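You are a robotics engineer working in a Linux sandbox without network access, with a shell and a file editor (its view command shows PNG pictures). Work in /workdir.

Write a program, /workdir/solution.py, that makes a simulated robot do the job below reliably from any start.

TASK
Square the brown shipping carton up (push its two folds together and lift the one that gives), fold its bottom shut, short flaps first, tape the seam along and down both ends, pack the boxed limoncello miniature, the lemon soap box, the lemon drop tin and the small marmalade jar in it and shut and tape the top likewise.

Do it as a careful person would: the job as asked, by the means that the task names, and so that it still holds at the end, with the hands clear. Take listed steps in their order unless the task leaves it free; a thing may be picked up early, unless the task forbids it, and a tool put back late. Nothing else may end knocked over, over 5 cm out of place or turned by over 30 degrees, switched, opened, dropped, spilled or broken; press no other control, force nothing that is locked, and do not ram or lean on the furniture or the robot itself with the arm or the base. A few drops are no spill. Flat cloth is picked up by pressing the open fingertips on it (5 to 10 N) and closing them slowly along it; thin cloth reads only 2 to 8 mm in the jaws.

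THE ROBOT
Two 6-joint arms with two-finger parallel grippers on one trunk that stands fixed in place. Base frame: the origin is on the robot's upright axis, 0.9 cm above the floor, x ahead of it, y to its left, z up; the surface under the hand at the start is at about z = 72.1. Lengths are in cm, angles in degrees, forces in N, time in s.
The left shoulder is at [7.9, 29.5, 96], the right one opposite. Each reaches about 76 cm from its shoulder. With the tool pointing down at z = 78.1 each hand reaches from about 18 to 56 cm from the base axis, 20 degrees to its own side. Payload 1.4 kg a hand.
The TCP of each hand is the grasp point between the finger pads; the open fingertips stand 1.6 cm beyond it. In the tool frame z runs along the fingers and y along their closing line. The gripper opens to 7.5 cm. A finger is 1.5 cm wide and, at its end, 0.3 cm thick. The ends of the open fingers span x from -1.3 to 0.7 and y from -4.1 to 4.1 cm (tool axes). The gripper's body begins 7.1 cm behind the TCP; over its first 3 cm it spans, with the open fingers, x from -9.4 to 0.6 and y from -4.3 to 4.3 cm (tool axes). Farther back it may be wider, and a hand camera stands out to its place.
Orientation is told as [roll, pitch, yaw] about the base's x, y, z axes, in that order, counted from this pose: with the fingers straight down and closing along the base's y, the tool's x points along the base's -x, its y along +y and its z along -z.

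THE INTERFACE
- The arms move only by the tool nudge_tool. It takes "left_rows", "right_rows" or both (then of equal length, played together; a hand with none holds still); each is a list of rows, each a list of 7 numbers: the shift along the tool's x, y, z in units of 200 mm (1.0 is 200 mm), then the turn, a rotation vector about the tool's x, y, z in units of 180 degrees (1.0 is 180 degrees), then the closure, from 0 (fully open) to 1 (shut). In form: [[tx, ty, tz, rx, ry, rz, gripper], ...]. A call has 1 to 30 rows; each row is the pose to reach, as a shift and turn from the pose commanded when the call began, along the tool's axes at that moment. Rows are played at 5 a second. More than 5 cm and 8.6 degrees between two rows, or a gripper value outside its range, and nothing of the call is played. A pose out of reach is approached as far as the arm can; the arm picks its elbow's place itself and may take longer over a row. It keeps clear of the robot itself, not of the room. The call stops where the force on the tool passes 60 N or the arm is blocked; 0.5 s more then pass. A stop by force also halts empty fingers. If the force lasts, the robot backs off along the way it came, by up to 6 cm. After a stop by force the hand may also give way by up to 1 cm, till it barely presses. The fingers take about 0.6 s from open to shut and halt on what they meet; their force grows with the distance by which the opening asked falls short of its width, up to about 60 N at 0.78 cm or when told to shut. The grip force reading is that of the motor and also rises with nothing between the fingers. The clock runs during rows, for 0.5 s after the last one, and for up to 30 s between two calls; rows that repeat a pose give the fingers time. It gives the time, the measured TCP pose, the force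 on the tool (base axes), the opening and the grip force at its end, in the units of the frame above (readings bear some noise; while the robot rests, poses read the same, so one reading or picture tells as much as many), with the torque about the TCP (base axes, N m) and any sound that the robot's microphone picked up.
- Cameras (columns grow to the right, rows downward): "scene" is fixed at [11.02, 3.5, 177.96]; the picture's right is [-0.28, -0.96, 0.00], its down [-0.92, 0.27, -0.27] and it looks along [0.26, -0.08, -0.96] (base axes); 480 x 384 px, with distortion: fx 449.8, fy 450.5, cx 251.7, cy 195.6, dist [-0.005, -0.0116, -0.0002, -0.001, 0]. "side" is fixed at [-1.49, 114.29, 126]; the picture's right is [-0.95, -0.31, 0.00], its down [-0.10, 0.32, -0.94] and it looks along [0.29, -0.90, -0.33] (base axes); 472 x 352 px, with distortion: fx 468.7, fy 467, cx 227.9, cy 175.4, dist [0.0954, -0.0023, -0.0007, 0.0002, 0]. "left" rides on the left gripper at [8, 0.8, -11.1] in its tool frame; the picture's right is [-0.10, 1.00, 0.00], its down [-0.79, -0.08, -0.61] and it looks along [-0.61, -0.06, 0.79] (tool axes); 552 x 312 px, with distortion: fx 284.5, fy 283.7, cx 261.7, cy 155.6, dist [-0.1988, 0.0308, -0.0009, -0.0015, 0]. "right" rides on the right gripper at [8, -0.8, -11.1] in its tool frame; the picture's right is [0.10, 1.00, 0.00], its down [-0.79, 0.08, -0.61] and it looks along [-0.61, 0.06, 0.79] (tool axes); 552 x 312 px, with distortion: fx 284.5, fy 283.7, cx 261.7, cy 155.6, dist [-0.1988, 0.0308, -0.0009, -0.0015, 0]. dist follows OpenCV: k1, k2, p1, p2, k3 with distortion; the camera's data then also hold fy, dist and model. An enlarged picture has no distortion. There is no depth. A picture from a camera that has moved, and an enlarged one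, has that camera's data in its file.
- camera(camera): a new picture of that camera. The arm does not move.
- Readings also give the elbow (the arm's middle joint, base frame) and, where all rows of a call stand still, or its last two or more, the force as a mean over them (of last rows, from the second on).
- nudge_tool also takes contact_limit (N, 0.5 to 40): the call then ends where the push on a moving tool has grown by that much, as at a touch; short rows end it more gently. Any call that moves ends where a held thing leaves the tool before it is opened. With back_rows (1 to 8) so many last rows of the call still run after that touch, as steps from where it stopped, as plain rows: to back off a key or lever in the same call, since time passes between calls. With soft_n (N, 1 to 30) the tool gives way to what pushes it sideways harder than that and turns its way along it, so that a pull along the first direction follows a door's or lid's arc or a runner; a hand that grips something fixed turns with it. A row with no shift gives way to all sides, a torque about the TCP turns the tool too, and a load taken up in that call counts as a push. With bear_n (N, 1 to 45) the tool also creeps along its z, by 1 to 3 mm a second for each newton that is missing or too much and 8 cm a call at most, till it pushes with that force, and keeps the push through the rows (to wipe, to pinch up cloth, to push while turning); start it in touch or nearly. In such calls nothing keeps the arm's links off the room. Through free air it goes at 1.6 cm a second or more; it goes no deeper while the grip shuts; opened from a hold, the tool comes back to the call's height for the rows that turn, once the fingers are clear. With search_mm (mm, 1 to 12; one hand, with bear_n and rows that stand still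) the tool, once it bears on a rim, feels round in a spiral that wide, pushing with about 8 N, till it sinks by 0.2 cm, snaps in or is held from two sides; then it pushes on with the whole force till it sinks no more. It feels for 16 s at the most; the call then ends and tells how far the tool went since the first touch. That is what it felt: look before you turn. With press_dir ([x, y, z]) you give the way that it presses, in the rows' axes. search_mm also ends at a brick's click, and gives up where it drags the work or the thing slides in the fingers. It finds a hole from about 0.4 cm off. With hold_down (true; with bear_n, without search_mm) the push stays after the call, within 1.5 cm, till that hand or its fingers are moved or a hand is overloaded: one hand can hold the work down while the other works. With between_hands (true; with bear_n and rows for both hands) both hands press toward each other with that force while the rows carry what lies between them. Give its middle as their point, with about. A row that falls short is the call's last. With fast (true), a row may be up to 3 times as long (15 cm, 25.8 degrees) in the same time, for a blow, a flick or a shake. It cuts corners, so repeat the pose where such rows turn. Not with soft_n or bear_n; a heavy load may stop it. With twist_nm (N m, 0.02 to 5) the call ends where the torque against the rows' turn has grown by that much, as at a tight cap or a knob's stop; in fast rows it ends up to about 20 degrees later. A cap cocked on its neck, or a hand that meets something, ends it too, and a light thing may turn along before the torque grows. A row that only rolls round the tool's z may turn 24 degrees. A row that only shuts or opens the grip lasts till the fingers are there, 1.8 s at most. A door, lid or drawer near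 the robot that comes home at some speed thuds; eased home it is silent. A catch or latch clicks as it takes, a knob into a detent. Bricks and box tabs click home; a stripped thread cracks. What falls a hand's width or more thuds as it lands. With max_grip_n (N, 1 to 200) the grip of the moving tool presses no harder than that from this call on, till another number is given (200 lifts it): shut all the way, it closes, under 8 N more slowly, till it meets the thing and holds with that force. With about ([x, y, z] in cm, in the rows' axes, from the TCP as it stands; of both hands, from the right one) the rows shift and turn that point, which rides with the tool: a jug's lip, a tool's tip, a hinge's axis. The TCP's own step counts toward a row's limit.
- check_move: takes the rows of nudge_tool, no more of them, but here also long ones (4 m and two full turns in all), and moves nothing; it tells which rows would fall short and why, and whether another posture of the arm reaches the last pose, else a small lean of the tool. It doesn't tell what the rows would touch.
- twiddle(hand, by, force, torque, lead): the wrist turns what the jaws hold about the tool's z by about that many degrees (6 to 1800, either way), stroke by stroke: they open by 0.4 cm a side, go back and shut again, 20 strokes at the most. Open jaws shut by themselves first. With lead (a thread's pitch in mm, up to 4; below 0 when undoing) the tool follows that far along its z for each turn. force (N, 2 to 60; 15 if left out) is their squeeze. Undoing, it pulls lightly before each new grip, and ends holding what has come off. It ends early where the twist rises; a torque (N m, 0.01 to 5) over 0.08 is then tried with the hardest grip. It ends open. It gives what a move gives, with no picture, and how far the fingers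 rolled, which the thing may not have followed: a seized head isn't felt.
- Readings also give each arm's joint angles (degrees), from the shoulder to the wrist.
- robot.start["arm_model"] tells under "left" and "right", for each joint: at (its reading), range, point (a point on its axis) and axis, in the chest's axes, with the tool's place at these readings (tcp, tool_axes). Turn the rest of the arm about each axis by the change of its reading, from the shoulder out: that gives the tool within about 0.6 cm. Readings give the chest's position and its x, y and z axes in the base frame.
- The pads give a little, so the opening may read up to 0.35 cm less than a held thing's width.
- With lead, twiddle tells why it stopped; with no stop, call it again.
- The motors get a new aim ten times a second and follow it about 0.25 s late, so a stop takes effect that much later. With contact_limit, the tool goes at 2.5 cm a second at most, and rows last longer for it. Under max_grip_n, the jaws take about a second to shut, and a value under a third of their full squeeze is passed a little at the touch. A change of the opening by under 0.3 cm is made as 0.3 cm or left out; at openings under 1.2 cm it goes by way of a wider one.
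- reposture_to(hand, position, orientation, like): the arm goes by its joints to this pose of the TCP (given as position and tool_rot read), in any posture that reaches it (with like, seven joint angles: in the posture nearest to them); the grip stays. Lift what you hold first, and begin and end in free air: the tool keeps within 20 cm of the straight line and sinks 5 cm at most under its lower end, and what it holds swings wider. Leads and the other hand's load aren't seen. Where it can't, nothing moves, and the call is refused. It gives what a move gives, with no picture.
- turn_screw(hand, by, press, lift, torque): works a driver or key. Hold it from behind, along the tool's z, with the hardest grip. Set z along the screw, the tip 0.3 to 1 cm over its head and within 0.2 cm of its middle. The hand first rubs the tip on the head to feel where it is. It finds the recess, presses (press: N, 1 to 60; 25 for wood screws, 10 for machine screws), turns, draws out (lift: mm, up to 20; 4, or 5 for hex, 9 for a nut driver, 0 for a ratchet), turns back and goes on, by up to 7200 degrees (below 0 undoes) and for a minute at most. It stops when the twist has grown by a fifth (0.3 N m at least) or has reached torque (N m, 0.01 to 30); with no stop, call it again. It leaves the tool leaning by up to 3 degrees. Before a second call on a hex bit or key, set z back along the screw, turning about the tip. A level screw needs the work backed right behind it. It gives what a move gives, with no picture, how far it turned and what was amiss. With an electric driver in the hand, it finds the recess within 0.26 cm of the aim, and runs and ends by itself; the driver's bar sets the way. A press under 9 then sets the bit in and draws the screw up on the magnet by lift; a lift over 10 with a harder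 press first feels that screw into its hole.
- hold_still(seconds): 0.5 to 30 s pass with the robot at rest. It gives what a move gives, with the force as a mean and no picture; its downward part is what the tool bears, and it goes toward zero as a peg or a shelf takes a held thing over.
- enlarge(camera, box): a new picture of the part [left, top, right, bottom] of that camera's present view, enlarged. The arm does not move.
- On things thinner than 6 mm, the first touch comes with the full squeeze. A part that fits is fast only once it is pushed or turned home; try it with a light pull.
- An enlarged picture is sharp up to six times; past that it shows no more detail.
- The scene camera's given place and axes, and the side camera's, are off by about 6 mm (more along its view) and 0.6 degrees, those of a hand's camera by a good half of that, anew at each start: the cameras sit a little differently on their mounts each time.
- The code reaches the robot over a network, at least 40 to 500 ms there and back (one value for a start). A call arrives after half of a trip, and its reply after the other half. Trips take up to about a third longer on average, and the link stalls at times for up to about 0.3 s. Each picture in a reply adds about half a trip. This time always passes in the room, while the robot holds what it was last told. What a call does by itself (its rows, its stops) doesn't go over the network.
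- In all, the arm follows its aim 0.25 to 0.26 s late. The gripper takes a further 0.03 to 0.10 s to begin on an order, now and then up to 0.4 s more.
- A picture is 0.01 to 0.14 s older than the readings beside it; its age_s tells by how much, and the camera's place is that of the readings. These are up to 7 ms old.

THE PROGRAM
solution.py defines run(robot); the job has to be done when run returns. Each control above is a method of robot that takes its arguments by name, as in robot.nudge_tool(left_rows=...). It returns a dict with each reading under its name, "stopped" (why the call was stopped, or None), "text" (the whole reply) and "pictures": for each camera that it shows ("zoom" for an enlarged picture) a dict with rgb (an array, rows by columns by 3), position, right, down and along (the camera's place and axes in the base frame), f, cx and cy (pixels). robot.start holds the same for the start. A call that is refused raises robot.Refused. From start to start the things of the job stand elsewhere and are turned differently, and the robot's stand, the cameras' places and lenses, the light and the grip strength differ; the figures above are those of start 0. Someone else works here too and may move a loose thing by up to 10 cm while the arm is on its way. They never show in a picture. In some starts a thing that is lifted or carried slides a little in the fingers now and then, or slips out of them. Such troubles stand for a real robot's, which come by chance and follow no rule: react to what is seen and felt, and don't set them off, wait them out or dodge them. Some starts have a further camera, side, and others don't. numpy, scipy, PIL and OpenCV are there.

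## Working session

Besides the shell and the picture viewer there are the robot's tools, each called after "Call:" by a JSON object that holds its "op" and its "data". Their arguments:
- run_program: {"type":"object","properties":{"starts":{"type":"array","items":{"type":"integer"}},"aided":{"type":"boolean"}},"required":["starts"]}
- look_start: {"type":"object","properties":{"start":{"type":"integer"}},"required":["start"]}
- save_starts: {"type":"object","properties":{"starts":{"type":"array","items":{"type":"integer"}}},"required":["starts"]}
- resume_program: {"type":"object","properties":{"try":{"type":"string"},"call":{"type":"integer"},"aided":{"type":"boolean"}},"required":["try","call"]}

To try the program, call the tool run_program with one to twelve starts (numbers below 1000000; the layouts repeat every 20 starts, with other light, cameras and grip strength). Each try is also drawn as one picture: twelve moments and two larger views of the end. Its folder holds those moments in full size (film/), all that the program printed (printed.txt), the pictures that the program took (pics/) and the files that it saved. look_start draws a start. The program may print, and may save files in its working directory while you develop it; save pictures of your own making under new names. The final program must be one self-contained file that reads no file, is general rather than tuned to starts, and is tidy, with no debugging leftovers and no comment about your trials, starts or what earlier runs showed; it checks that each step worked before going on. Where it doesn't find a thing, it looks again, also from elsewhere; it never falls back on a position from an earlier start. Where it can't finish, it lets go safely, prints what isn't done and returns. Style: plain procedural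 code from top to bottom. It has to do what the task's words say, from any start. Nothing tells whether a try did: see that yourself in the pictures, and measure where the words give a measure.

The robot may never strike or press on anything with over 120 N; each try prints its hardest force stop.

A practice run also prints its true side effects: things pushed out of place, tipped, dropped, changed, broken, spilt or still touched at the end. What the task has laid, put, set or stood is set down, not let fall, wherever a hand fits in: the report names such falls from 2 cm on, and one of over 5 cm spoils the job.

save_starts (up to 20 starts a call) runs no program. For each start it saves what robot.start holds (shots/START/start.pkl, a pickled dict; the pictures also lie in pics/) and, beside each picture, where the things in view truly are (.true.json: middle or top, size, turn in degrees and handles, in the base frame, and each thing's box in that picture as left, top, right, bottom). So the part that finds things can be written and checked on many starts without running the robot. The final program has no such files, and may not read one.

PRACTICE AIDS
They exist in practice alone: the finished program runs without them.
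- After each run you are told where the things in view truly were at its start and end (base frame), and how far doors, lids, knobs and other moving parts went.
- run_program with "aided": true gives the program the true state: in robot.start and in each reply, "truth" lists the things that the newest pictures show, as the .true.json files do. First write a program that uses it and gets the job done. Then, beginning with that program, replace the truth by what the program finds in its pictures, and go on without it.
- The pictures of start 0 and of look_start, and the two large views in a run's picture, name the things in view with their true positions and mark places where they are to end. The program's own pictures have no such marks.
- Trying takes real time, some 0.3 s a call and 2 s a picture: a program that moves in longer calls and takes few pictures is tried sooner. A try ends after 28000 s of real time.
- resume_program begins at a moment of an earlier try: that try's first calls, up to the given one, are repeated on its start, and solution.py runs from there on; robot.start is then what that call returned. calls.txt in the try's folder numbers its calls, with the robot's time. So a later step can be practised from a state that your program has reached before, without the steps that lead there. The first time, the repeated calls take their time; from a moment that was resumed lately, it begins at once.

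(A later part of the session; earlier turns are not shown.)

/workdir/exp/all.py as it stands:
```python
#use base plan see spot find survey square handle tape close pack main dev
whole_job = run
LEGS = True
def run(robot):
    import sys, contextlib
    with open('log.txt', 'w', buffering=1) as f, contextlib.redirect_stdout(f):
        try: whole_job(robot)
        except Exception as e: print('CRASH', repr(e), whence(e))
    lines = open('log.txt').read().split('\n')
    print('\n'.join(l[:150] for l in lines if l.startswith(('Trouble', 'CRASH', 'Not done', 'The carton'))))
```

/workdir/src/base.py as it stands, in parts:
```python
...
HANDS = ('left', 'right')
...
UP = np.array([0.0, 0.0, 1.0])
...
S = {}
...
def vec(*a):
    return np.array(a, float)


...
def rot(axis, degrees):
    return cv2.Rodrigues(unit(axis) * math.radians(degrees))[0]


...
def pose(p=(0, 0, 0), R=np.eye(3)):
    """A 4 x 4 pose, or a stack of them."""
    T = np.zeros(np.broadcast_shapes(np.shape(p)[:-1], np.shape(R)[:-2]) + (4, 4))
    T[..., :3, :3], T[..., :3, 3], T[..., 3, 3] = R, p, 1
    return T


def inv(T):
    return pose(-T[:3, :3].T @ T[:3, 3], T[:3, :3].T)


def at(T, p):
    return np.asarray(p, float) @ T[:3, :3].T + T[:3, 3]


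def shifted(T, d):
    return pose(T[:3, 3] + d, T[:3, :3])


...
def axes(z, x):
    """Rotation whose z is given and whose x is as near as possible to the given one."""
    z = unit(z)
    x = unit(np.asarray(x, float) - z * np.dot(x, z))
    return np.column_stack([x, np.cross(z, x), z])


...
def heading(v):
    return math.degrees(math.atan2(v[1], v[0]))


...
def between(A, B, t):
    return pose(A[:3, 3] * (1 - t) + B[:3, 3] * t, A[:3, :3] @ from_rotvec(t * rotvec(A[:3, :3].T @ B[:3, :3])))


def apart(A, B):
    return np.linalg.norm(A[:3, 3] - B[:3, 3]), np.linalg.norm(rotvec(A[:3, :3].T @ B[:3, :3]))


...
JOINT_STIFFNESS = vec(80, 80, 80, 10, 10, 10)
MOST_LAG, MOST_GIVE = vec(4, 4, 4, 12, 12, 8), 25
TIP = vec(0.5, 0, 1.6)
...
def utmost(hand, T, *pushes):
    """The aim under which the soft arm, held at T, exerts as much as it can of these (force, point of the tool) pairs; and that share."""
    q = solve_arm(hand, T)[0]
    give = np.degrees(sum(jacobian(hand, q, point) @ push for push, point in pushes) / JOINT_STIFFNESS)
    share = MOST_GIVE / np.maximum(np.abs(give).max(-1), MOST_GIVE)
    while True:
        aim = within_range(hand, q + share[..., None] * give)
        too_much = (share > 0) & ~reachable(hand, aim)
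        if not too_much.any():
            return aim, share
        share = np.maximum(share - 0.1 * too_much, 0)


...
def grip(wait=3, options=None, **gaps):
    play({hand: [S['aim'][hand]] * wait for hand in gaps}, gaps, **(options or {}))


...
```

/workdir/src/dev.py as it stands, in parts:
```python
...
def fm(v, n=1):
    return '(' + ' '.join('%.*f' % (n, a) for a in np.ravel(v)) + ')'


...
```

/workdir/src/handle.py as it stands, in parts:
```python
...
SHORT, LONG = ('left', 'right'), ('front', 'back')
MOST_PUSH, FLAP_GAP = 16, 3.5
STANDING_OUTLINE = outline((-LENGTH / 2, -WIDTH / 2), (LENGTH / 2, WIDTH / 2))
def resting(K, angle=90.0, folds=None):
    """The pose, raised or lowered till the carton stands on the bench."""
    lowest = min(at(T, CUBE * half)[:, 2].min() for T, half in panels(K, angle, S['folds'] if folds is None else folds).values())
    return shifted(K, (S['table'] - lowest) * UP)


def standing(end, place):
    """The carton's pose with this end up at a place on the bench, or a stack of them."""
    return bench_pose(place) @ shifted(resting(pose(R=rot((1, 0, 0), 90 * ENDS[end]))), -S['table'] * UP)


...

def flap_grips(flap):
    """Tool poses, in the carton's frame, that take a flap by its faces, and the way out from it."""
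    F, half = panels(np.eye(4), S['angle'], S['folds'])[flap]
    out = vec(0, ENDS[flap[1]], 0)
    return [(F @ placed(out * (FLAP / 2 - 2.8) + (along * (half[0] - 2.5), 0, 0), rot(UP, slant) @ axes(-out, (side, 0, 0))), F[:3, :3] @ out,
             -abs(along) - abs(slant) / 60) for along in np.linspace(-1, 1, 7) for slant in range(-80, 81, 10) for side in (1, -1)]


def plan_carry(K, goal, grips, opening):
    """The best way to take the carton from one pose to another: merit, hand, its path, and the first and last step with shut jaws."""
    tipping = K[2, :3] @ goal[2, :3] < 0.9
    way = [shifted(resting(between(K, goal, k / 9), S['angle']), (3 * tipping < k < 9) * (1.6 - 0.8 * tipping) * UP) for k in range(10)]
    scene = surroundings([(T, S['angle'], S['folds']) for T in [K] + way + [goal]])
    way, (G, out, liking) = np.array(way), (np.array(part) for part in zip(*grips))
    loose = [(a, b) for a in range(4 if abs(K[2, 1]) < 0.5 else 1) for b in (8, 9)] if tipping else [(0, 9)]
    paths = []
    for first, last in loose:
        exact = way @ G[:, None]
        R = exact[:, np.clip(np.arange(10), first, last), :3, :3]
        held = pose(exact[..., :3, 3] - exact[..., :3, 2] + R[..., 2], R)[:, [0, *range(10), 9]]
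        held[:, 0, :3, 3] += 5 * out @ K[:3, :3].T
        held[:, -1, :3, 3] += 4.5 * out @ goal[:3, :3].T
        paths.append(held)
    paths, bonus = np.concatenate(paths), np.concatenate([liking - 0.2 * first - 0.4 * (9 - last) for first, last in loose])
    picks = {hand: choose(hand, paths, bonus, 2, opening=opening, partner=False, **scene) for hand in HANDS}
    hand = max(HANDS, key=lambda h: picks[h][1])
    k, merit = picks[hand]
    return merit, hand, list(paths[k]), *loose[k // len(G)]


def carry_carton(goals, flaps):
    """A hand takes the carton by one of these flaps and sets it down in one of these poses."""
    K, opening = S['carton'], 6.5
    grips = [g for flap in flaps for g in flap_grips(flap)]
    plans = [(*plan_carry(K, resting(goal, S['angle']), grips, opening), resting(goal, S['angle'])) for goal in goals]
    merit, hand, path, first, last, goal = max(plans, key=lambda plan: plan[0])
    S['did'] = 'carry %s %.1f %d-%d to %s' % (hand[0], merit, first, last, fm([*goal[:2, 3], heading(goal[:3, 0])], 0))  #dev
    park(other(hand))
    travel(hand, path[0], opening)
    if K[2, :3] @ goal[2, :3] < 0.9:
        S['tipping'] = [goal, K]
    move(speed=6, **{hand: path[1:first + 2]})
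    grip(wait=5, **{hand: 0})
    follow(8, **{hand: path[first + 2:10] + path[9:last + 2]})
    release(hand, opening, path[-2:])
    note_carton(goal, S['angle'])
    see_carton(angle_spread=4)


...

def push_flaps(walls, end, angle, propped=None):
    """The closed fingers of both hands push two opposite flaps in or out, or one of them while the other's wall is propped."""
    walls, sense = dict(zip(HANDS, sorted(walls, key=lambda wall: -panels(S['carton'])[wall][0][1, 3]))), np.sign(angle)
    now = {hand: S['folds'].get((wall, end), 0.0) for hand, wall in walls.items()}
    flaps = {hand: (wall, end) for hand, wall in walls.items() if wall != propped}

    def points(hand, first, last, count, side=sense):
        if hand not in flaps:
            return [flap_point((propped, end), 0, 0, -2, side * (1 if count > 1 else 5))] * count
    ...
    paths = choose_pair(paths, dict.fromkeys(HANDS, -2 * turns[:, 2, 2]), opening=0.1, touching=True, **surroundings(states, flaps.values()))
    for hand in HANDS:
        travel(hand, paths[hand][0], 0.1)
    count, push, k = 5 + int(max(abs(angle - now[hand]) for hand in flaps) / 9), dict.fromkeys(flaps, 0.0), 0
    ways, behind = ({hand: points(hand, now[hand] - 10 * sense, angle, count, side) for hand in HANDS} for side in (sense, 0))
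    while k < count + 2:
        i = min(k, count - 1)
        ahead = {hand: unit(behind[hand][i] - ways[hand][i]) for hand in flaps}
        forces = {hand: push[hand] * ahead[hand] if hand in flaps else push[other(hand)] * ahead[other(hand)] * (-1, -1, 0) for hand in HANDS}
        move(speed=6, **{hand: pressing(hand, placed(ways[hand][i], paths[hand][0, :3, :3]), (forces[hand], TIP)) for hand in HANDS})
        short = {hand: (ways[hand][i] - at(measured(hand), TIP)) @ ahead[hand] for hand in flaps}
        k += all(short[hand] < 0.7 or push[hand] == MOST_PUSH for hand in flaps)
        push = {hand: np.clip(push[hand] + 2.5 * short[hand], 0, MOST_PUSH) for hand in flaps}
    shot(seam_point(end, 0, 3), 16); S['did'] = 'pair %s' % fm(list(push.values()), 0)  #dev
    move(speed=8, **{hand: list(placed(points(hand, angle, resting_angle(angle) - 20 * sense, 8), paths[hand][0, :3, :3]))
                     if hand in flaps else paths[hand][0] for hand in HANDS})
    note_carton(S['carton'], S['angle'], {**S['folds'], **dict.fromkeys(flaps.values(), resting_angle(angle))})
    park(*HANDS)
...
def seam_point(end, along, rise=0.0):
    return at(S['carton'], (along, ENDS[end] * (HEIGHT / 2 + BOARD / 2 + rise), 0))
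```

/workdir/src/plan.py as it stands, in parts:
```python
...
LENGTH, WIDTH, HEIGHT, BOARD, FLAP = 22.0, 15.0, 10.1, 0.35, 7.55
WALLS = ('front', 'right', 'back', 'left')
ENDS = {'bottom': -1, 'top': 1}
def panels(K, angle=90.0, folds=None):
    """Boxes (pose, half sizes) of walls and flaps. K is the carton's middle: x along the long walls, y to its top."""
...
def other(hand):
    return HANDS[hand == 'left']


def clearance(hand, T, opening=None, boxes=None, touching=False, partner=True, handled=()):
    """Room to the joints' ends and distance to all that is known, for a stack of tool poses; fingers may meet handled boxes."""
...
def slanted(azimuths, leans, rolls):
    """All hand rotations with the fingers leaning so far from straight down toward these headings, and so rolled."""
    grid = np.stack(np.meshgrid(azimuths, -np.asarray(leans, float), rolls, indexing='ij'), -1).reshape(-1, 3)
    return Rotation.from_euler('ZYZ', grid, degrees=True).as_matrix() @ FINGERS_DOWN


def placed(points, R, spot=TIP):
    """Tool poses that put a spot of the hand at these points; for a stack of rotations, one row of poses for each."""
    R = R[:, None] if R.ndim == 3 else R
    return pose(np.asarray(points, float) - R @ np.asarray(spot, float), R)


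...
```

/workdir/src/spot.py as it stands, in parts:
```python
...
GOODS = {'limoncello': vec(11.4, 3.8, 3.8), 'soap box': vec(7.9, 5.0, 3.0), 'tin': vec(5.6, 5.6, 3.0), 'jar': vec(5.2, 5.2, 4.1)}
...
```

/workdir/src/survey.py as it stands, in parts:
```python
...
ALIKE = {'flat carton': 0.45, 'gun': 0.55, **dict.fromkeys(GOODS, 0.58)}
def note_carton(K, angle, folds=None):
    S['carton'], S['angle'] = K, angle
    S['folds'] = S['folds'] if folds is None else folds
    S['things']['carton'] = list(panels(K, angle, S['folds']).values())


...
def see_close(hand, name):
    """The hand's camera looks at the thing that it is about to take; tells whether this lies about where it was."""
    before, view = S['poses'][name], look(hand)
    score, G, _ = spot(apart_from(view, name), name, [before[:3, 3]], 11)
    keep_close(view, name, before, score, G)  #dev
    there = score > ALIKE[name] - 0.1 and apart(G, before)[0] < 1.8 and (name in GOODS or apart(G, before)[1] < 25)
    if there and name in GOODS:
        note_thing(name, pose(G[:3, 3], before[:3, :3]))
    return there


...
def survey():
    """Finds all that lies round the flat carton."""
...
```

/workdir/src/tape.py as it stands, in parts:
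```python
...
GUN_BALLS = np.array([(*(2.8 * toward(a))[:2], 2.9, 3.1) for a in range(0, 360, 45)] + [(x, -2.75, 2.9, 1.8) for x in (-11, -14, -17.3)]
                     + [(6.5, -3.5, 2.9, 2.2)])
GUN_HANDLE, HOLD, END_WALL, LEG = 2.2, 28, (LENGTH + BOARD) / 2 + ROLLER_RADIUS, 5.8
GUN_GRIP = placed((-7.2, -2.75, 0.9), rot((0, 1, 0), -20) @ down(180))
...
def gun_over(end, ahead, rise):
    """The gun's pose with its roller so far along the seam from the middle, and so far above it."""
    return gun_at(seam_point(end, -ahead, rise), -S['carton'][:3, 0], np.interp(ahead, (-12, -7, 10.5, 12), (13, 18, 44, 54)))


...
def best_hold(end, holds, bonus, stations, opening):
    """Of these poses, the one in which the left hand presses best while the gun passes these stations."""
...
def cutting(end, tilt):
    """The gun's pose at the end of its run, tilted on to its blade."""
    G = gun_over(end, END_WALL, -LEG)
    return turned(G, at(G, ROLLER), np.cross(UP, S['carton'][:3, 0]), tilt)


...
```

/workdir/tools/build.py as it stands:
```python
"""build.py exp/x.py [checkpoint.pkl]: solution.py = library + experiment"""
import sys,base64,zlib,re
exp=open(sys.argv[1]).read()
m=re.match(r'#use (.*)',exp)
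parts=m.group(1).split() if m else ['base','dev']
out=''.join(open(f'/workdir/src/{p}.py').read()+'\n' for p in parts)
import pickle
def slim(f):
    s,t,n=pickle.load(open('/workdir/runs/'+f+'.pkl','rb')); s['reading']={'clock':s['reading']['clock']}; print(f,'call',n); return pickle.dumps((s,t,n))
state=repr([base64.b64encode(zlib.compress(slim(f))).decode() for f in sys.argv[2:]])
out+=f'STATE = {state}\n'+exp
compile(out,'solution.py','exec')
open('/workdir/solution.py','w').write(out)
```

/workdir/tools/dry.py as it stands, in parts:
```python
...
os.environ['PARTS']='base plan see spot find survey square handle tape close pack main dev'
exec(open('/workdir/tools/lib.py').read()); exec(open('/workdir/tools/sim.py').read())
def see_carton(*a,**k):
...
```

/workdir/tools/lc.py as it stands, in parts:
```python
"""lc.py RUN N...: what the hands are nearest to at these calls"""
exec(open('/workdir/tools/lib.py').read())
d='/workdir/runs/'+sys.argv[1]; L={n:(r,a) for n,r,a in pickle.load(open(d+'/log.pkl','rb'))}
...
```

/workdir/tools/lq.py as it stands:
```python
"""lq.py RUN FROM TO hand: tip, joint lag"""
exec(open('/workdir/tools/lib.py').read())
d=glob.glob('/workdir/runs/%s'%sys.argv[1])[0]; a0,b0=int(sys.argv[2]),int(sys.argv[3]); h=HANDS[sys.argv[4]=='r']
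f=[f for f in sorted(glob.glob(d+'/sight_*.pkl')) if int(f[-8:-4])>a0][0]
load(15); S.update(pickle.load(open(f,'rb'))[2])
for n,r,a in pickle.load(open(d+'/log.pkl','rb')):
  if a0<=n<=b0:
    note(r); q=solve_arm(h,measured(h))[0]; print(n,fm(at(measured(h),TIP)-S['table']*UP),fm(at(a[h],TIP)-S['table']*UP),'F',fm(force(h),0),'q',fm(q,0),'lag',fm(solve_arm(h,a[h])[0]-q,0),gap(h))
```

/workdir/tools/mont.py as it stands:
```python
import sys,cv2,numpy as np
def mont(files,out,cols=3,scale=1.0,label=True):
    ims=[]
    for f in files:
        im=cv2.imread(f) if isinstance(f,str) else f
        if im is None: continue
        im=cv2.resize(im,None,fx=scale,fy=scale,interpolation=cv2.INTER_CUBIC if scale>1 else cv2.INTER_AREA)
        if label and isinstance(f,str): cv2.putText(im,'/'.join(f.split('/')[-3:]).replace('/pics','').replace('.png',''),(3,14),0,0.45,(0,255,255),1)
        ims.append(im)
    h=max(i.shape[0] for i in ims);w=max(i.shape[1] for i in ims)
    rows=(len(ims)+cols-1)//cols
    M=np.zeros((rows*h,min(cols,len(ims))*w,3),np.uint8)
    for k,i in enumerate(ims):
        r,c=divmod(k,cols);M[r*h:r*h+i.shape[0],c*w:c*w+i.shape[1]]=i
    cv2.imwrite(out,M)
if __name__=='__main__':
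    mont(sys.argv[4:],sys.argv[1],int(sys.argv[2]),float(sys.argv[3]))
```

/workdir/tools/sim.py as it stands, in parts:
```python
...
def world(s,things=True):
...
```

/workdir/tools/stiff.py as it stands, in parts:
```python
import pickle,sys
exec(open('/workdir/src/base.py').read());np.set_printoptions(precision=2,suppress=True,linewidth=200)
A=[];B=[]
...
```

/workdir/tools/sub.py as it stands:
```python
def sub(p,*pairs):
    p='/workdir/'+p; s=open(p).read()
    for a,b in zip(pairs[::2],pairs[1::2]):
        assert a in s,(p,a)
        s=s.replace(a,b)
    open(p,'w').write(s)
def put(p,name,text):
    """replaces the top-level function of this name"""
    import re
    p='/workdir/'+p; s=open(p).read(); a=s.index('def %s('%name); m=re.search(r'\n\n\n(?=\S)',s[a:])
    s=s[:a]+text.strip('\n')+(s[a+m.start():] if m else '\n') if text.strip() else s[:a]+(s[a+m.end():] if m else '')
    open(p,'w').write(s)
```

```bash
cd /workdir && python3 - <<'E'
import sys; sys.path.insert(0,'tools')
from sub import *
sub('src/base.py',"    share = MOST_GIVE / np.maximum(np.abs(give).max(-1), MOST_GIVE)\n",
"""    whole = np.linalg.norm([give[..., 1:4].sum(-1), np.abs(give[..., 0]) + np.abs(give[..., 4]), give[..., 5]], axis=0)
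    share = MOST_GIVE / np.maximum(np.maximum(whole, 1.3 * np.abs(give).max(-1)), MOST_GIVE)
""","12, 12, 8), 25","12, 12, 8), 32")
sub('src/survey.py',"    there = score > ALIKE[name] - 0.1 and apart(G, before)[0] < 1.8 and (name in GOODS or apart(G, before)[1] < 25)\n",
"    distance, angle = apart(G, before)\n    there = distance < 1.8 and (score > 0.48 if name in GOODS else score > 0.3 and (angle < 25 or score < 0.5))\n")
put('src/handle.py','flap_grips','''
def flap_grips(flap, bent=0.0):
    """Tool poses, in the carton's frame, that hold a flap by its faces, the way out from it and how they are liked."""
    F, half = panels(np.eye(4), S['angle'], {flap: S['folds'].get(flap, 0) + bent})[flap]
    out = vec(0, ENDS[flap[1]], 0)
    return [(F @ placed(out * (FLAP / 2 - 2.8) + (along * (half[0] - 2.5), 0, 0), rot(UP, slant) @ axes(-out, (side, 0, 0))), F[:3, :3] @ out,
             -abs(along) - abs(slant) / 60) for along in np.linspace(-1, 1, 7) for slant in range(-80, 81, 10) for side in (1, -1)]


def carton_way(K, goal, lift):
    """Ten poses from one to the other. To be stood up, the carton is drawn up till it hangs, and then tipped about its lowest edge."""
    if K[2, :3] @ goal[2, :3] > 0.9:
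        return [K] + [shifted(between(K, goal, t), lift * UP) for t in np.linspace(0, 1, 8)] + [goal]
    edge = -np.round(goal[2, :3]) * (HEIGHT / 2 + FLAP * (goal[2, 1] < 0)) - np.round(K[2, :3]) * WIDTH / 2
    swung = pose(R=rot(UP, heading(goal[:3, 0]) - heading(K[:3, 0]))) @ K
    way = []
    for k, (slide, rise) in enumerate(zip((0, 0.12, 0.3, 0.5, 0.7, 0.9, 1, 1, 1, 1), (0, 0, 0.3, 0.6, 1, 1.2, 0.8, 0.3, 0.2, 0))):
        R = between(K, swung, slide)[:3, :3] @ swung[:3, :3].T @ between(swung, goal, k / 9)[:3, :3]
        way.append(shifted(resting(placed((1 - slide) * at(K, edge) + slide * at(goal, edge), R, edge), S['angle']), rise * UP))
    return way
''')
sub('src/handle.py',"def plan_carry(K, goal, grips, opening):","def plan_carry(K, goal, flaps, opening):",
"""    tipping = K[2, :3] @ goal[2, :3] < 0.9
    way = [shifted(resting(between(K, goal, k / 9), S['angle']), (3 * tipping < k < 9) * (1.6 - 0.8 * tipping) * UP) for k in range(10)]
""","""    tipping, empty = K[2, :3] @ goal[2, :3] < 0.9, all(name in S['poses'] for name in GOODS)
    way = carton_way(K, goal, 3.5 if empty else 1.6)
""",
"""    way, (G, out, liking) = np.array(way), (np.array(part) for part in zip(*grips))
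""","""    G, out, liking = (np.array(part) for part in zip(*(grip for flap in flaps for grip in flap_grips(flap))))
    liking -= np.repeat([1.5 * empty * (wall in SHORT) for wall, _ in flaps], len(G) // len(flaps))
    hanging = np.array([grip[0] for flap in flaps for grip in flap_grips(flap, -DROOP * (empty and not tipping))])
    exact = np.array(way) @ np.stack([G] + [hanging] * 8 + [G], 1)
""","        exact = way @ G[:, None]\n","",
"    grips = [g for flap in flaps for g in flap_grips(flap)]\n","","resting(goal, S['angle']), grips, opening)","resting(goal, S['angle']), flaps, opening)",
"MOST_PUSH, FLAP_GAP = 16, 3.5","MOST_PUSH, FLAP_GAP, DROOP = 16, 3.5, 7",
"        forces = {hand: push[hand] * ahead[hand] if hand in flaps else push[other(hand)] * ahead[other(hand)] * (-1, -1, 0) for hand in HANDS}\n",
"""        forces = {hand: push[hand] * ahead[hand] + np.clip(1.5 * push[hand] - 9, 0, 10) * freeing(flaps[hand]) for hand in flaps}
        forces = {hand: forces[hand] if hand in flaps else forces[other(hand)] * (-1, -1, 0) for hand in HANDS}
""","def push_flaps(",'''def freeing(flap):
    """The way to push a short flap whose corner jams on a long wall because the carton is a little askew."""
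    return S['carton'][:3, 2] * np.sign(90 - S['angle']) * {'left': 1, 'right': -1}.get(flap[0], 0)


def push_flaps(''')
sub('src/handle.py',"zip(*(grip for flap in flaps for grip in flap_grips(flap)))","zip(*(hold for flap in flaps for hold in flap_grips(flap)))","[grip[0] for flap in flaps for grip in","[hold[0] for flap in flaps for hold in")
E
export OMP_NUM_THREADS=1; (V=1 python3 tools/dry.py 1 2 7 >/tmp/1 & V=1 python3 tools/dry.py 11 12 18 >/tmp/2; wait); cat /tmp/1 /tmp/2 | grep -E "carry|hold|FAILED|[0-9]s " | cut -c1-150; python3 tools/build.py exp/all.py 080_start7/ck_2 080_start12/ck_2 080_start5/ck_2
```

```text
    carry r 0.0 2-8 to (42 -32 -131)
(39 -23 -57) 5.8/24     carry r 0.3 0-9 to (39 -23 -57)
   hold 2.9 share 0.82 aim 12.1 real 5.5 (56 44 62 35 82 -10)
   hold 2.4 share 0.88 aim 6.7 real 5.5 (38 50 64 26 42 4)
    carry r -0.3 2-9 to (41 -26 -42)
    carry r 2.3 0-9 to (43 -32 -84)
    carry r 2.3 0-9 to (38 -27 -75)
(39 -25 -62) 1.1/21     carry r 2.4 0-9 to (39 -25 -62)
   hold 2.9 share 0.83 aim 13.3 real 5.5 (57 52 64 25 79 -14)
   hold 0.9 share 0.92 aim 6.2 real 4.3 (37 69 52 18 30 16)
1 20s 620 lay_carton.r(0.1,5) bend_over.r(0.8,4) 
    carry r 0.5 2-8 to (44 -28 -131)
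(39 -23 -57) 5.8/24     carry r 0.4 0-9 to (39 -23 -57)
   hold 2.9 share 0.83 aim 12.3 real 5.5 (56 44 64 33 82 -10)
   hold 2.4 share 0.88 aim 6.6 real 5.5 (38 50 65 24 42 4)
    carry r -0.4 3-9 to (39 -24 -72)
    carry r 2.3 0-9 to (43 -28 -80)
    carry r 2.4 0-9 to (40 -26 -83)
(45 -27 -59) 3.2/19     carry r 2.4 0-9 to (45 -27 -59)
   hold 2.9 share 0.67 aim 15.1 real 6.9 (55 61 56 13 87 -2)
   hold 1.6 share 0.80 aim 6.5 real 5.0 (37 74 42 14 36 -4)
2 24s 651 lay_carton.r(0.1,7) push_flaps.l(1.5,5) 
    carry r 1.4 2-9 to (46 -14 -131)
(44 -15 -53) 9.1/32     carry r 0.3 0-9 to (44 -15 -53)
   hold 2.9 share 0.85 aim 11.9 real 5.5 (47 35 76 31 79 -14)
   hold -0.9 share 0.91 aim 6.2 real 3.1 (25 67 38 60 31 47)
    carry l 1.1 2-9 to (46 -14 -53)
    carry r 2.3 0-9 to (43 -22 -80)
    carry l 2.4 0-9 to (43 -18 -83)
(47 -14 -50) 4.4/36     carry r 2.4 0-9 to (47 -14 -50)
   hold 2.9 share 0.85 aim 12.8 real 5.5 (44 42 82 18 79 -14)
   hold 0.1 share 0.98 aim 6.2 real 3.4 (23 67 53 36 33 43)
7 21s 674 lay_carton.r(0.8,3) 
    carry r 1.4 2-9 to (46 -14 -131)
(44 -15 -53) 8.3/32     carry r 0.3 0-9 to (44 -15 -53)
   hold 2.9 share 0.85 aim 12.0 real 5.5 (47 35 77 29 79 -14)
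   hold -0.5 share 0.91 aim 6.2 real 3.2 (25 67 40 58 31 47)
    carry l 1.1 2-9 to (46 -14 -53)
    carry r 2.3 0-9 to (43 -28 -80)
    carry r 2.4 0-9 to (42 -18 -83)
(48 -13 -49) 4.6/36     carry r 2.4 0-9 to (48 -13 -49)
   hold 2.9 share 0.85 aim 12.9 real 5.5 (43 43 83 16 79 -14)
   hold 1.0 share 0.78 aim 6.2 real 3.7 (25 47 98 -24 45 21)
11 24s 680 lay_carton.r(0.8,5) 
    carry r -0.5 3-8 to (42 -30 -95)
(40 -28 -63) 5.5/26     carry r 0.8 0-9 to (40 -28 -63)
   hold 2.9 share 0.68 aim 14.0 real 6.9 (59 51 56 23 87 -2)
   hold 0.9 share 0.81 aim 6.5 real 4.6 (39 62 50 15 38 28)
    carry r 0.1 3-9 to (42 -27 -78)
    carry r 2.4 0-9 to (43 -27 -83)
(47 -25 -56) 4.7/22     carry r 2.4 0-9 to (47 -25 -56)
   hold 2.9 share 0.68 aim 15.0 real 6.9 (53 59 58 13 87 -2)
   hold 1.3 share 0.78 aim 6.6 real 4.8 (34 69 53 3 40 16)
12 18s 595 plan_carry.r(2.1,4) swing_gun.r(7.1,3) lay_carton.r(0.0,6) bend_over.r(0.3,6) swing_gun.r(7.1,3) 
    carry r -0.2 3-8 to (40 -18 -119)
(41 -19 -53) 7.5/28     carry l 0.8 0-9 to (41 -19 -53)
   hold 2.9 share 0.84 aim 12.0 real 5.5 (53 38 74 29 82 -10)
   hold 2.0 share 0.95 aim 6.7 real 4.9 (33 50 66 28 38 13)
    carry r 0.4 2-8 to (41 -18 -38)
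    carry r 2.3 0-9 to (43 -28 -80)
    carry r 2.4 0-9 to (42 -18 -83)
(43 -19 -56) 1.3/27     carry r 2.4 0-9 to (43 -19 -56)
   hold 2.9 share 0.84 aim 13.1 real 5.5 (50 46 78 18 79 -14)
   hold 1.1 share 0.77 aim 6.2 real 3.8 (32 50 94 -22 45 21)
18 20s 593  
080_start7/ck_2 call 174
080_start12/ck_2 call 154
080_start5/ck_2 call 140
```

Call:
{"op": "resume_program", "data": {"try": "080_start7", "call": 174, "aided": true}}

```text
start 7: the program ran to its end; ended at 1234 s after 408 calls; force stops 0; side effects: order gun on the floor; picture: runs/082_start7/film.png
truly, at the start (base frame, cm): brown shipping carton middle [44.1, -1.3, 73.7], turned -75.0 degrees; boxed limoncello miniature middle [42.2, 30.9, 76.2], turned 155.0 degrees; brown shipping carton inside top [39.8, -2.5, 81.4], turned -75.0 degrees; lemon soap box middle [46.1, 38.3, 75.8], turned 155.0 degrees; lemon drop tin middle [41.4, 19.6, 75.7], turned 152.0 degrees; small marmalade jar middle [33.2, 23.9, 76.3], turned 152.0 degrees; brown shipping carton left bottom flap middle [35.0, -0.1, 74.4], turned to 0.0 degrees (shut 90.0, open 0.0); order board middle [41.2, 29.1, 73.9], turned 152.0 degrees; brown shipping carton front bottom flap middle [35.5, -3.6, 73.7], turned to 0.0 degrees (shut 90.0, open 0.0); brown shipping carton left wall middle [43.2, 2.0, 74.4], turned to 2.0 degrees (shut 90.0, open 0.0); brown shipping carton back bottom flap middle [39.4, -18.1, 74.6], turned to 0.0 degrees (shut 90.0, open 0.0); brown shipping carton left top flap middle [51.4, 4.2, 74.4], turned to 0.0 degrees (shut 90.0, open 0.0); brown shipping carton back wall middle [48.0, -15.8, 74.6], turned to 178.0 degrees (shut 90.0, open 0.0); brown shipping carton front top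 flap middle [52.7, 1.0, 73.7], turned to 0.0 degrees (shut 90.0, open 0.0); brown shipping carton back top flap middle [56.6, -13.5, 74.6], turned to 0.0 degrees (shut 90.0, open 0.0)
truly, at the end (base frame, cm): brown shipping carton middle [39.0, -17.1, 86.2], turned -69.0 degrees; boxed limoncello miniature middle [42.2, 30.9, 76.2], turned 155.0 degrees; brown shipping carton inside top [46.2, -14.3, 90.6], turned -69.0 degrees; lemon soap box middle [46.1, 38.3, 75.8], turned 155.0 degrees; lemon drop tin middle [41.4, 19.6, 75.7], turned 152.0 degrees; small marmalade jar middle [33.2, 23.9, 76.3], turned 152.0 degrees; brown shipping carton right bottom flap middle [49.1, -21.4, 90.8], turned to 90.1 degrees (shut 90.0, open 0.0); brown shipping carton front bottom flap middle [42.6, -15.7, 91.2], turned to 90.3 degrees (shut 90.0, open 0.0); brown shipping carton right wall middle [50.3, -25.0, 86.2], turned to 87.4 degrees (shut 90.0, open 0.0); brown shipping carton back bottom flap middle [50.0, -13.5, 91.2], turned to 90.3 degrees (shut 90.0, open 0.0)
truly, parts that move: brown shipping carton left bottom flap turns from 90 (shut) to 0 (open) degrees: 0 at the start, -0.1 to 157.4 on the way, 90 at the end; brown shipping carton front bottom flap turns from 90 (shut) to 0 (open) degrees: 0 at the start, -4.4 to 90.3 on the way, 90.3 at the end; brown shipping carton left wall turns from 90 (shut) to 0 (open) degrees: 2 at the start, 2 to 92.5 on the way, 87.4 at the end; brown shipping carton back bottom flap turns from 90 (shut) to 0 (open) degrees: 0 at the start, -4.9 to 90.3 on the way, 90.3 at the end; brown shipping carton left top flap turns from 90 (shut) to 0 (open) degrees: 0 at the start, 0 to 0 on the way, 0 at the end; brown shipping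 carton back wall turns from 90 (shut) to 0 (open) degrees: 178 at the start, 87.5 to 178 on the way, 92.6 at the end; brown shipping carton front top flap turns from 90 (shut) to 0 (open) degrees: 0 at the start, -3.6 to 18.6 on the way, 1 at the end; brown shipping carton back top flap turns from 90 (shut) to 0 (open) degrees: 0 at the start, 0 to 19 on the way, 8.6 at the end
Trouble: the arms would meet
Trouble: the arms would meet
Trouble: the arms would meet
Trouble: the arms would meet
Trouble: the gun is not to be seen
Not done: tape the bottom, pack the goods, fold the top shut, tape the top, put the tape gun back
```

```bash
cd /workdir && cut -c1-150 runs/082_start7/log.txt
```

```text
[190] carry r 0.8 2-8 to (49 -3 -113): (47 -3 -99) a89  sh0.87 | a90 
[208] carry r 0.8 2-9 to (47 -3 -114): (52 -5 -113) a83  sh0.52 WIDE16 | a82 ft=6
[228] carry r 0.3 0-9 to (44 -15 -53): (44 -16 -53) a81  sh0.50 WIDE9 | a81 ft=6
[247] bend: (44 -15 -57) a86 (31 28) sh0.62 WIDE3 | a86 ft=6 lb=27 rb=28
   check every row is in reach
[285] pair (16 16): (45 -15 -57) a86 (47 44) sh0.67 | a87 bt=8 ft=6 lb=43 rb=43
[330] pair (1 0): (45 -15 -62) a92 (67 75) sh0.60 WIDE3 | a92 bt=9 lb=84 rb=73
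[339] crease r 2.1/2.1: (45 -15 -61) a87  sh0.67 WIDE2 | a87 bt=8 lb=115
[346] crease r 2.0/2.1: (45 -15 -61) a87  sh0.63 | a87 bt=8 rb=93
[376] pair (6): (45 -15 -61) a87 (49 -1) sh0.76 | a87 bb=-1 bt=7 fb=49
[414] pair (8): (44 -15 -60) a87 (48 48) sh0.73 | a87 bb=47 bt=9 fb=48
CHECKPOINT 3 call 415 clock 898.9
   gun move [-2.  2. 30.] room 10.9
   close gun 0.55 (-0.5 -0.5) 2
   close gun 0.63 (0.5 0.0) 1
   gun grip 2.18
   hold 2.9 share 0.77 aim 11.8 real 5.8 (47 34 82 20 81 -9)
   hold -5.0 share 0.83 aim 1.3 real 2.1 (28 39 87 5 35 -20)
   check right hand would fall short: row 2, 3, 4 (row 2: the arm would meet the other arm; short by 1.0 cm and 1.0 degrees; no clear posture reaches 
Trouble: the arms would meet
   FAILED [474] play:326 < move:356 < roll:1759 < tape_seam:1823 < tape_end:1924
   [485] heard: snap
[491] take_stock: (46 -14 -68) a87  sh0.74 | a87 bt=7
   gun move [-2.  2. 10.] room 6.3
   close gun 0.48 (-0.3 -0.7) 3
   close gun 0.61 (0.5 0.0) 0
   gun grip 2.19
   hold 3.0 share 0.86 aim 12.1 real 6.3 (43 39 70 34 74 -20)
   hold -19.4 share 0.77 aim -2.8 real -1.5 (28 41 82 7 52 18)
   check right hand would fall short: row 1, 2, 3, 4 (row 1: the arm would meet the other arm; short by 0.7 cm and 1.0 degrees; no clear posture reach
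Trouble: the arms would meet
   FAILED [551] play:326 < move:356 < roll:1759 < tape_seam:1823 < tape_end:1924
   check left hand would fall short: row 1, 2, 3, 4, 5, 6, 7, 8, 9, 10, 11 (row 1: the arm would meet the other arm; short by 0.6 cm and 1.0 degrees; 
Trouble: the arms would meet
   FAILED [553] play:326 < move:356 < release:374 < let_go:2123
   check left hand would fall short: row 1, 2, 3, 4, 5, 6, 7, 8, 9, 10, 11 (row 1: the arm would meet the other arm; short by 0.6 cm and 1.0 degrees; 
Trouble: the arms would meet
   FAILED [555] play:326 < move:356 < release:374 < let_go:2123
   seek gun scene 0.05 (55.2 -19.9 73.0) 126 0.0 6
   [561] heard: thud
   seek gun right 0.09 (46.5 -36.1 73.0) -140 0.0 6
   seek gun right 0.09 (55.8 -22.3 73.0) -106 3.0 6
   seek gun right 0.09 (48.2 -41.4 73.0) 113 4.0 6
Trouble: the gun is not to be seen
   FAILED [570] seek:1016 < see_thing:1021 < take_gun:1703 < tape_end:1923
[582] take_stock: (46 -14 -68) a86  sh0.71 | a87 bt=9
Not done: tape the bottom, pack the goods, fold the top shut, tape the top, put the tape gun back
```

```bash
cd /workdir && cat > /tmp/a.py <<'E'
import os
os.environ['PARTS']='base plan see spot find survey square handle tape close pack main dev'
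exec(open('/workdir/tools/lib.py').read()); exec(open('/workdir/tools/sim.py').read())
world(7); S['things']={}; S['verbose']=1; end=sys.argv[1]
S['held']['right']=np.column_stack([at(inv(GUN_GRIP), GUN_BALLS[:, :3]), GUN_BALLS[:, 3]]); S['gap']['right']=0
S['folds']={(w,'bottom'):90 for w in WALLS}
import io,contextlib
for xy in ((44,-15),(40,-25),(47,-25)):
  for off in (-25,-18,-10,-3,4,10,18,26):
    h=heading(vec(*xy)-(6,30))+off; note_carton(standing(end,(*xy,h)),90)
    st=[gun_over(end,*p) for p in ((-3-END_WALL,-4),(-END_WALL,1),(END_WALL,1),(END_WALL,-LEG))]+[cutting(end,26)]
    room,free=clearance('right',np.array(st)@GUN_GRIP,2.2,[],partner=False); o=[]
    for side in (6,-6):
        S['gap']['left']=0.1
        spots = [seam_point(end, along) + side * np.cross(UP, S['carton'][:3, 0]) for along in (-5, -2, 1, 4)]
        holds = placed(spots, slanted(range(-170, 71, 12), range(20, 69, 8), range(0, 360, 20))).reshape(-1, 4, 4)
        f=io.StringIO()
        with contextlib.redirect_stdout(f): best_hold(end, holds, -2 * holds[:, 2, 2], ((-7, 1.2), (-3, 1.2), (2, 1.2), (7, 1.2), (12, 1.2), (12.5, -5)), 0.1)
        o.append(f.getvalue().split('(')[0].strip())
    print(end,xy,off,'room',fm(room,0),*o,sep=' | ')
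E
export OMP_NUM_THREADS=1; python3 /tmp/a.py bottom > /tmp/1 & python3 /tmp/a.py top > /tmp/2; wait; cat /tmp/1; head -16 /tmp/2
```

```text
bottom | (44, -15) | -25 | room | (51 61 20 20 37) | hold -23.1 share 0.84 aim -1.3 real -2.3 | hold -12.3 share 0.34 aim 2.3 real 0.3
bottom | (44, -15) | -18 | room | (55 64 24 24 42) | hold -23.7 share 0.84 aim 0.8 real -2.5 | hold -28.0 share 0.68 aim 0.6 real -3.6
bottom | (44, -15) | -10 | room | (60 64 28 28 49) | hold -8.5 share 0.86 aim 2.5 real 1.2 | hold -23.1 share 0.87 aim -1.6 real -2.4
bottom | (44, -15) | -3 | room | (53 57 32 32 45) | hold -1.2 share 0.96 aim 6.0 real 3.4 | hold -19.0 share 0.83 aim 1.1 real -1.4
bottom | (44, -15) | 4 | room | (47 50 37 37 39) | hold 2.5 share 1.00 aim 8.3 real 5.3 | hold -18.3 share 0.84 aim 3.7 real -1.2
bottom | (44, -15) | 10 | room | (42 44 39 29 35) | hold 2.8 share 1.00 aim 10.5 real 6.0 | hold -17.4 share 0.85 aim 5.6 real -1.0
bottom | (44, -15) | 18 | room | (35 37 31 19 30) | hold 2.8 share 1.00 aim 13.1 real 5.7 | hold -15.8 share 0.93 aim 8.4 real -0.6
bottom | (44, -15) | 26 | room | (30 31 25 11 27) | hold 2.9 share 1.00 aim 14.8 real 5.9 | hold -15.3 share 0.85 aim 11.8 real -0.4
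bottom | (40, -25) | -25 | room | (45 54 17 17 34) | hold -24.2 share 0.78 aim -3.3 real -2.6 | hold -10.8 share 0.23 aim 1.7 real 0.7
bottom | (40, -25) | -18 | room | (48 57 19 19 38) | hold -17.2 share 0.83 aim 1.1 real -0.9 | hold -23.5 share 0.22 aim -1.6 real -2.4
bottom | (40, -25) | -10 | room | (50 54 22 22 40) | hold -8.7 share 0.84 aim 3.9 real 2.1 | hold -27.2 share 0.91 aim -1.5 real -3.4
bottom | (40, -25) | -3 | room | (44 47 25 25 35) | hold 1.5 share 0.82 aim 5.9 real 4.6 | hold -20.6 share 0.81 aim 0.7 real -1.7
bottom | (40, -25) | 4 | room | (38 41 28 27 30) | hold 2.4 share 0.85 aim 8.6 real 5.6 | hold -24.6 share 0.84 aim 4.5 real -2.7
bottom | (40, -25) | 10 | room | (34 36 30 20 27) | hold 2.4 share 0.85 aim 11.3 real 6.0 | hold -22.8 share 0.83 aim 6.6 real -2.3
bottom | (40, -25) | 18 | room | (29 30 27 13 25) | hold 2.7 share 0.92 aim 14.0 real 5.9 | hold -18.5 share 0.82 aim 9.1 real -1.2
bottom | (40, -25) | 26 | room | (24 25 24 8 24) | hold 2.8 share 0.91 aim 16.2 real 6.0 | hold -15.9 share 0.81 aim 12.1 real -0.6
bottom | (47, -25) | -25 | room | (59 67 26 26 46) | hold -24.8 share 0.67 aim -3.1 real -2.8 | hold -12.6 share 0.78 aim 2.2 real 0.2
bottom | (47, -25) | -18 | room | (57 61 31 31 50) | hold -18.4 share 0.75 aim -1.1 real -1.2 | hold -24.3 share 0.45 aim -1.9 real -2.7
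bottom | (47, -25) | -10 | room | (50 53 36 36 42) | hold -7.6 share 0.76 aim 4.1 real 2.5 | hold -26.9 share 0.85 aim -0.2 real -3.3
bottom | (47, -25) | -3 | room | (43 46 40 31 37) | hold 1.3 share 0.73 aim 6.2 real 4.0 | hold -21.9 share 0.74 aim 1.6 real -2.1
bottom | (47, -25) | 4 | room | (38 40 34 22 32) | hold 1.9 share 0.77 aim 9.1 real 4.7 | hold -18.2 share 0.64 aim 2.3 real -1.1
bottom | (47, -25) | 10 | room | (33 35 28 15 29) | hold 2.4 share 0.77 aim 11.2 real 5.4 | hold -20.6 share 0.62 aim 4.9 real -1.7
bottom | (47, -25) | 18 | room | (28 29 23 8 27) | hold 2.4 share 0.77 aim 14.0 real 6.0 | hold -18.9 share 0.57 aim 6.6 real -1.3
bottom | (47, -25) | 26 | room | (20 18 21 5 27) | hold 2.4 share 0.81 aim 14.4 real 6.2 | hold -17.1 share 0.53 aim 8.1 real -0.9
top | (44, -15) | -25 | room | (38 45 20 20 37) | hold -25.6 share 0.80 aim -3.2 real -3.0 | hold -14.0 share 0.00 aim -0.1 real -0.1
top | (44, -15) | -18 | room | (42 48 24 24 42) | hold -11.1 share 0.80 aim 0.5 real 0.6 | hold -22.6 share 0.91 aim -2.9 real -2.3
top | (44, -15) | -10 | room | (48 53 28 28 41) | hold 0.9 share 0.85 aim 2.6 real 3.6 | hold -22.7 share 0.92 aim -1.1 real -2.3
top | (44, -15) | -3 | room | (53 57 32 32 34) | hold 1.2 share 0.81 aim 6.1 real 3.9 | hold -17.4 share 0.88 aim 1.0 real -1.0
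top | (44, -15) | 4 | room | (47 50 36 30 27) | hold 2.9 share 1.00 aim 8.0 real 5.6 | hold -18.3 share 0.84 aim 4.2 real -1.2
top | (44, -15) | 10 | room | (42 44 28 21 22) | hold 2.9 share 1.00 aim 10.8 real 5.5 | hold -18.3 share 0.95 aim 6.4 real -1.2
top | (44, -15) | 18 | room | (35 37 18 10 16) | hold 2.9 share 1.00 aim 13.5 real 5.7 | hold -15.8 share 0.93 aim 8.9 real -0.6
top | (44, -15) | 26 | room | (30 31 9 -1 12) | hold 2.9 share 1.00 aim 14.7 real 5.9 | hold -15.2 share 0.85 aim 11.4 real -0.4
top | (40, -25) | -25 | room | (30 38 17 17 34) | hold -28.2 share 0.78 aim -2.5 real -3.6 | hold -12.4 share 0.00 aim 0.3 real 0.3
top | (40, -25) | -18 | room | (34 41 19 19 36) | hold -18.1 share 0.78 aim -0.5 real -1.1 | hold -24.4 share 0.00 aim -2.7 real -2.7
top | (40, -25) | -10 | room | (40 45 22 22 27) | hold -2.4 share 0.79 aim 2.4 real 2.7 | hold -21.9 share 0.85 aim -1.6 real -2.1
top | (40, -25) | -3 | room | (44 47 25 25 21) | hold 1.0 share 0.85 aim 5.9 real 4.9 | hold -20.3 share 0.81 aim 0.5 real -1.7
top | (40, -25) | 4 | room | (38 41 26 19 15) | hold 2.2 share 0.92 aim 8.3 real 5.0 | hold -24.6 share 0.84 aim 4.6 real -2.7
top | (40, -25) | 10 | room | (34 36 19 11 11) | hold 2.7 share 0.92 aim 11.3 real 5.4 | hold -22.8 share 0.84 aim 6.6 real -2.3
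top | (40, -25) | 18 | room | (29 30 12 1 8) | hold 2.5 share 0.97 aim 12.4 real 5.5 | hold -18.5 share 0.82 aim 8.9 real -1.2
top | (40, -25) | 26 | room | (24 25 7 -8 7) | hold 2.8 share 0.97 aim 14.4 real 5.7 | hold -15.9 share 0.81 aim 12.0 real -0.6
```

```bash
cd /workdir && python3 tools/lq.py 082_start7 176 187 r | cut -c1-110; python3 tools/lq.py 082_start7 193 203 r | cut -c1-110; grep -n "did\|lift\|stand" runs/0[3-6]*/printed.txt 2>/dev/null | head -0
```

```text
176 (39.6 -0.9 21.8) (39.7 -0.6 22.5) F (0 -1 -2) q (57 8 143 -44 116 -69) lag (0 -0 -0 -1 0 -0) 6.46
177 (39.6 -0.7 22.2) (39.7 -0.6 22.5) F (0 -0 -0) q (57 8 143 -44 116 -69) lag (0 -0 -0 -0 0 0) 0.0
178 (39.9 0.0 25.0) (39.9 0.1 25.2) F (-2 -1 -2) q (56 2 131 -18 115 -59) lag (-0 -0 -0 0 -0 0) 0.0
179 (40.6 0.2 27.2) (40.5 0.3 27.6) F (0 0 -3) q (54 2 119 1 111 -49) lag (0 -0 -1 1 0 1) 0.0
180 (40.8 -0.2 28.8) (40.9 -0.1 28.7) F (1 1 -1) q (51 3 108 17 106 -41) lag (-0 0 -0 0 -0 0) 0.0
181 (43.3 -1.4 28.1) (43.4 -1.4 27.9) F (-4 -4 -2) q (43 7 100 25 95 -37) lag (-0 0 -0 0 -0 0) 0.0
182 (47.7 -3.2 26.5) (47.8 -3.3 26.5) F (-4 -1 -2) q (33 16 88 32 82 -38) lag (-0 0 -1 1 -0 -0) 0.0
183 (51.6 -5.0 25.1) (51.9 -5.1 25.0) F (-6 -3 -3) q (25 28 72 43 71 -39) lag (-0 1 -1 0 -1 -0) 0.0
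184 (51.9 -5.0 25.0) (52.1 -5.1 24.8) F (-3 -1 -1) q (25 29 71 43 71 -39) lag (-0 0 -0 0 -1 -0) 0.0
185 (51.9 -5.0 25.0) (51.9 -5.0 24.9) F (-2 0 -0) q (25 29 71 43 71 -39) lag (-0 0 0 -0 -0 -0) 0.0
186 (51.9 -4.9 25.0) (51.9 -5.0 24.9) F (0 0 1) q (25 29 71 43 71 -39) lag (-0 0 0 -0 -0 -0) 6.46
187 (55.9 -6.7 27.0) (56.0 -6.7 26.9) F (-8 -3 -4) q (21 38 51 55 69 -42) lag (-0 1 -1 1 -0 -0) 6.46
193 (38.0 -2.6 22.1) (38.1 -2.6 22.5) F (0 -2 -0) q (58 4 148 -44 119 -68) lag (-0 -0 -0 -0 0 -0) 0.24
194 (38.1 -2.3 24.8) (38.1 -1.9 25.2) F (0 -1 -4) q (58 -3 137 -18 118 -57) lag (-0 -0 -1 0 -1 -0) 0.24
195 (38.3 -1.6 27.2) (38.5 -1.4 27.7) F (-2 -2 -4) q (56 -4 124 2 114 -48) lag (-0 -0 -1 0 -1 0) 0.24
196 (38.8 -2.2 28.8) (39.0 -1.9 28.9) F (-1 -2 -2) q (51 -3 114 17 107 -40) lag (-0 1 -1 -0 -1 1) 0.24
197 (42.1 -3.7 29.1) (41.5 -3.1 28.0) F (-3 -3 -1) q (43 1 105 24 97 -38) lag (-0 1 0 0 -2 2) 0.24
198 (46.8 -5.4 28.9) (44.8 -4.7 25.8) F (-3 -2 2) q (32 8 95 29 84 -39) lag (0 2 1 3 -4 3) 0.26
199 (51.6 -6.8 26.9) (47.3 -6.4 22.4) F (-3 -3 5) q (24 21 81 36 71 -40) lag (1 2 2 7 -4 4) 0.29
200 (51.4 -6.8 26.8) (45.0 -6.9 20.9) F (4 -3 9) q (24 21 81 37 71 -40) lag (1 3 3 10 -4 5) 0.29
201 (54.9 -9.0 24.2) (46.5 -8.4 18.1) F (1 -3 8) q (17 34 64 47 61 -41) lag (2 4 3 13 -4 5) 0.3
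202 (55.4 -8.9 25.0) (53.3 -8.9 23.0) F (5 0 4) q (17 34 64 47 62 -42) lag (0 1 1 4 -1 2) 0.26
203 (54.2 -8.9 23.9) (53.3 -8.9 23.0) F (1 -0 2) q (17 35 64 49 61 -40) lag (0 0 1 1 -0 0) 6.53
```

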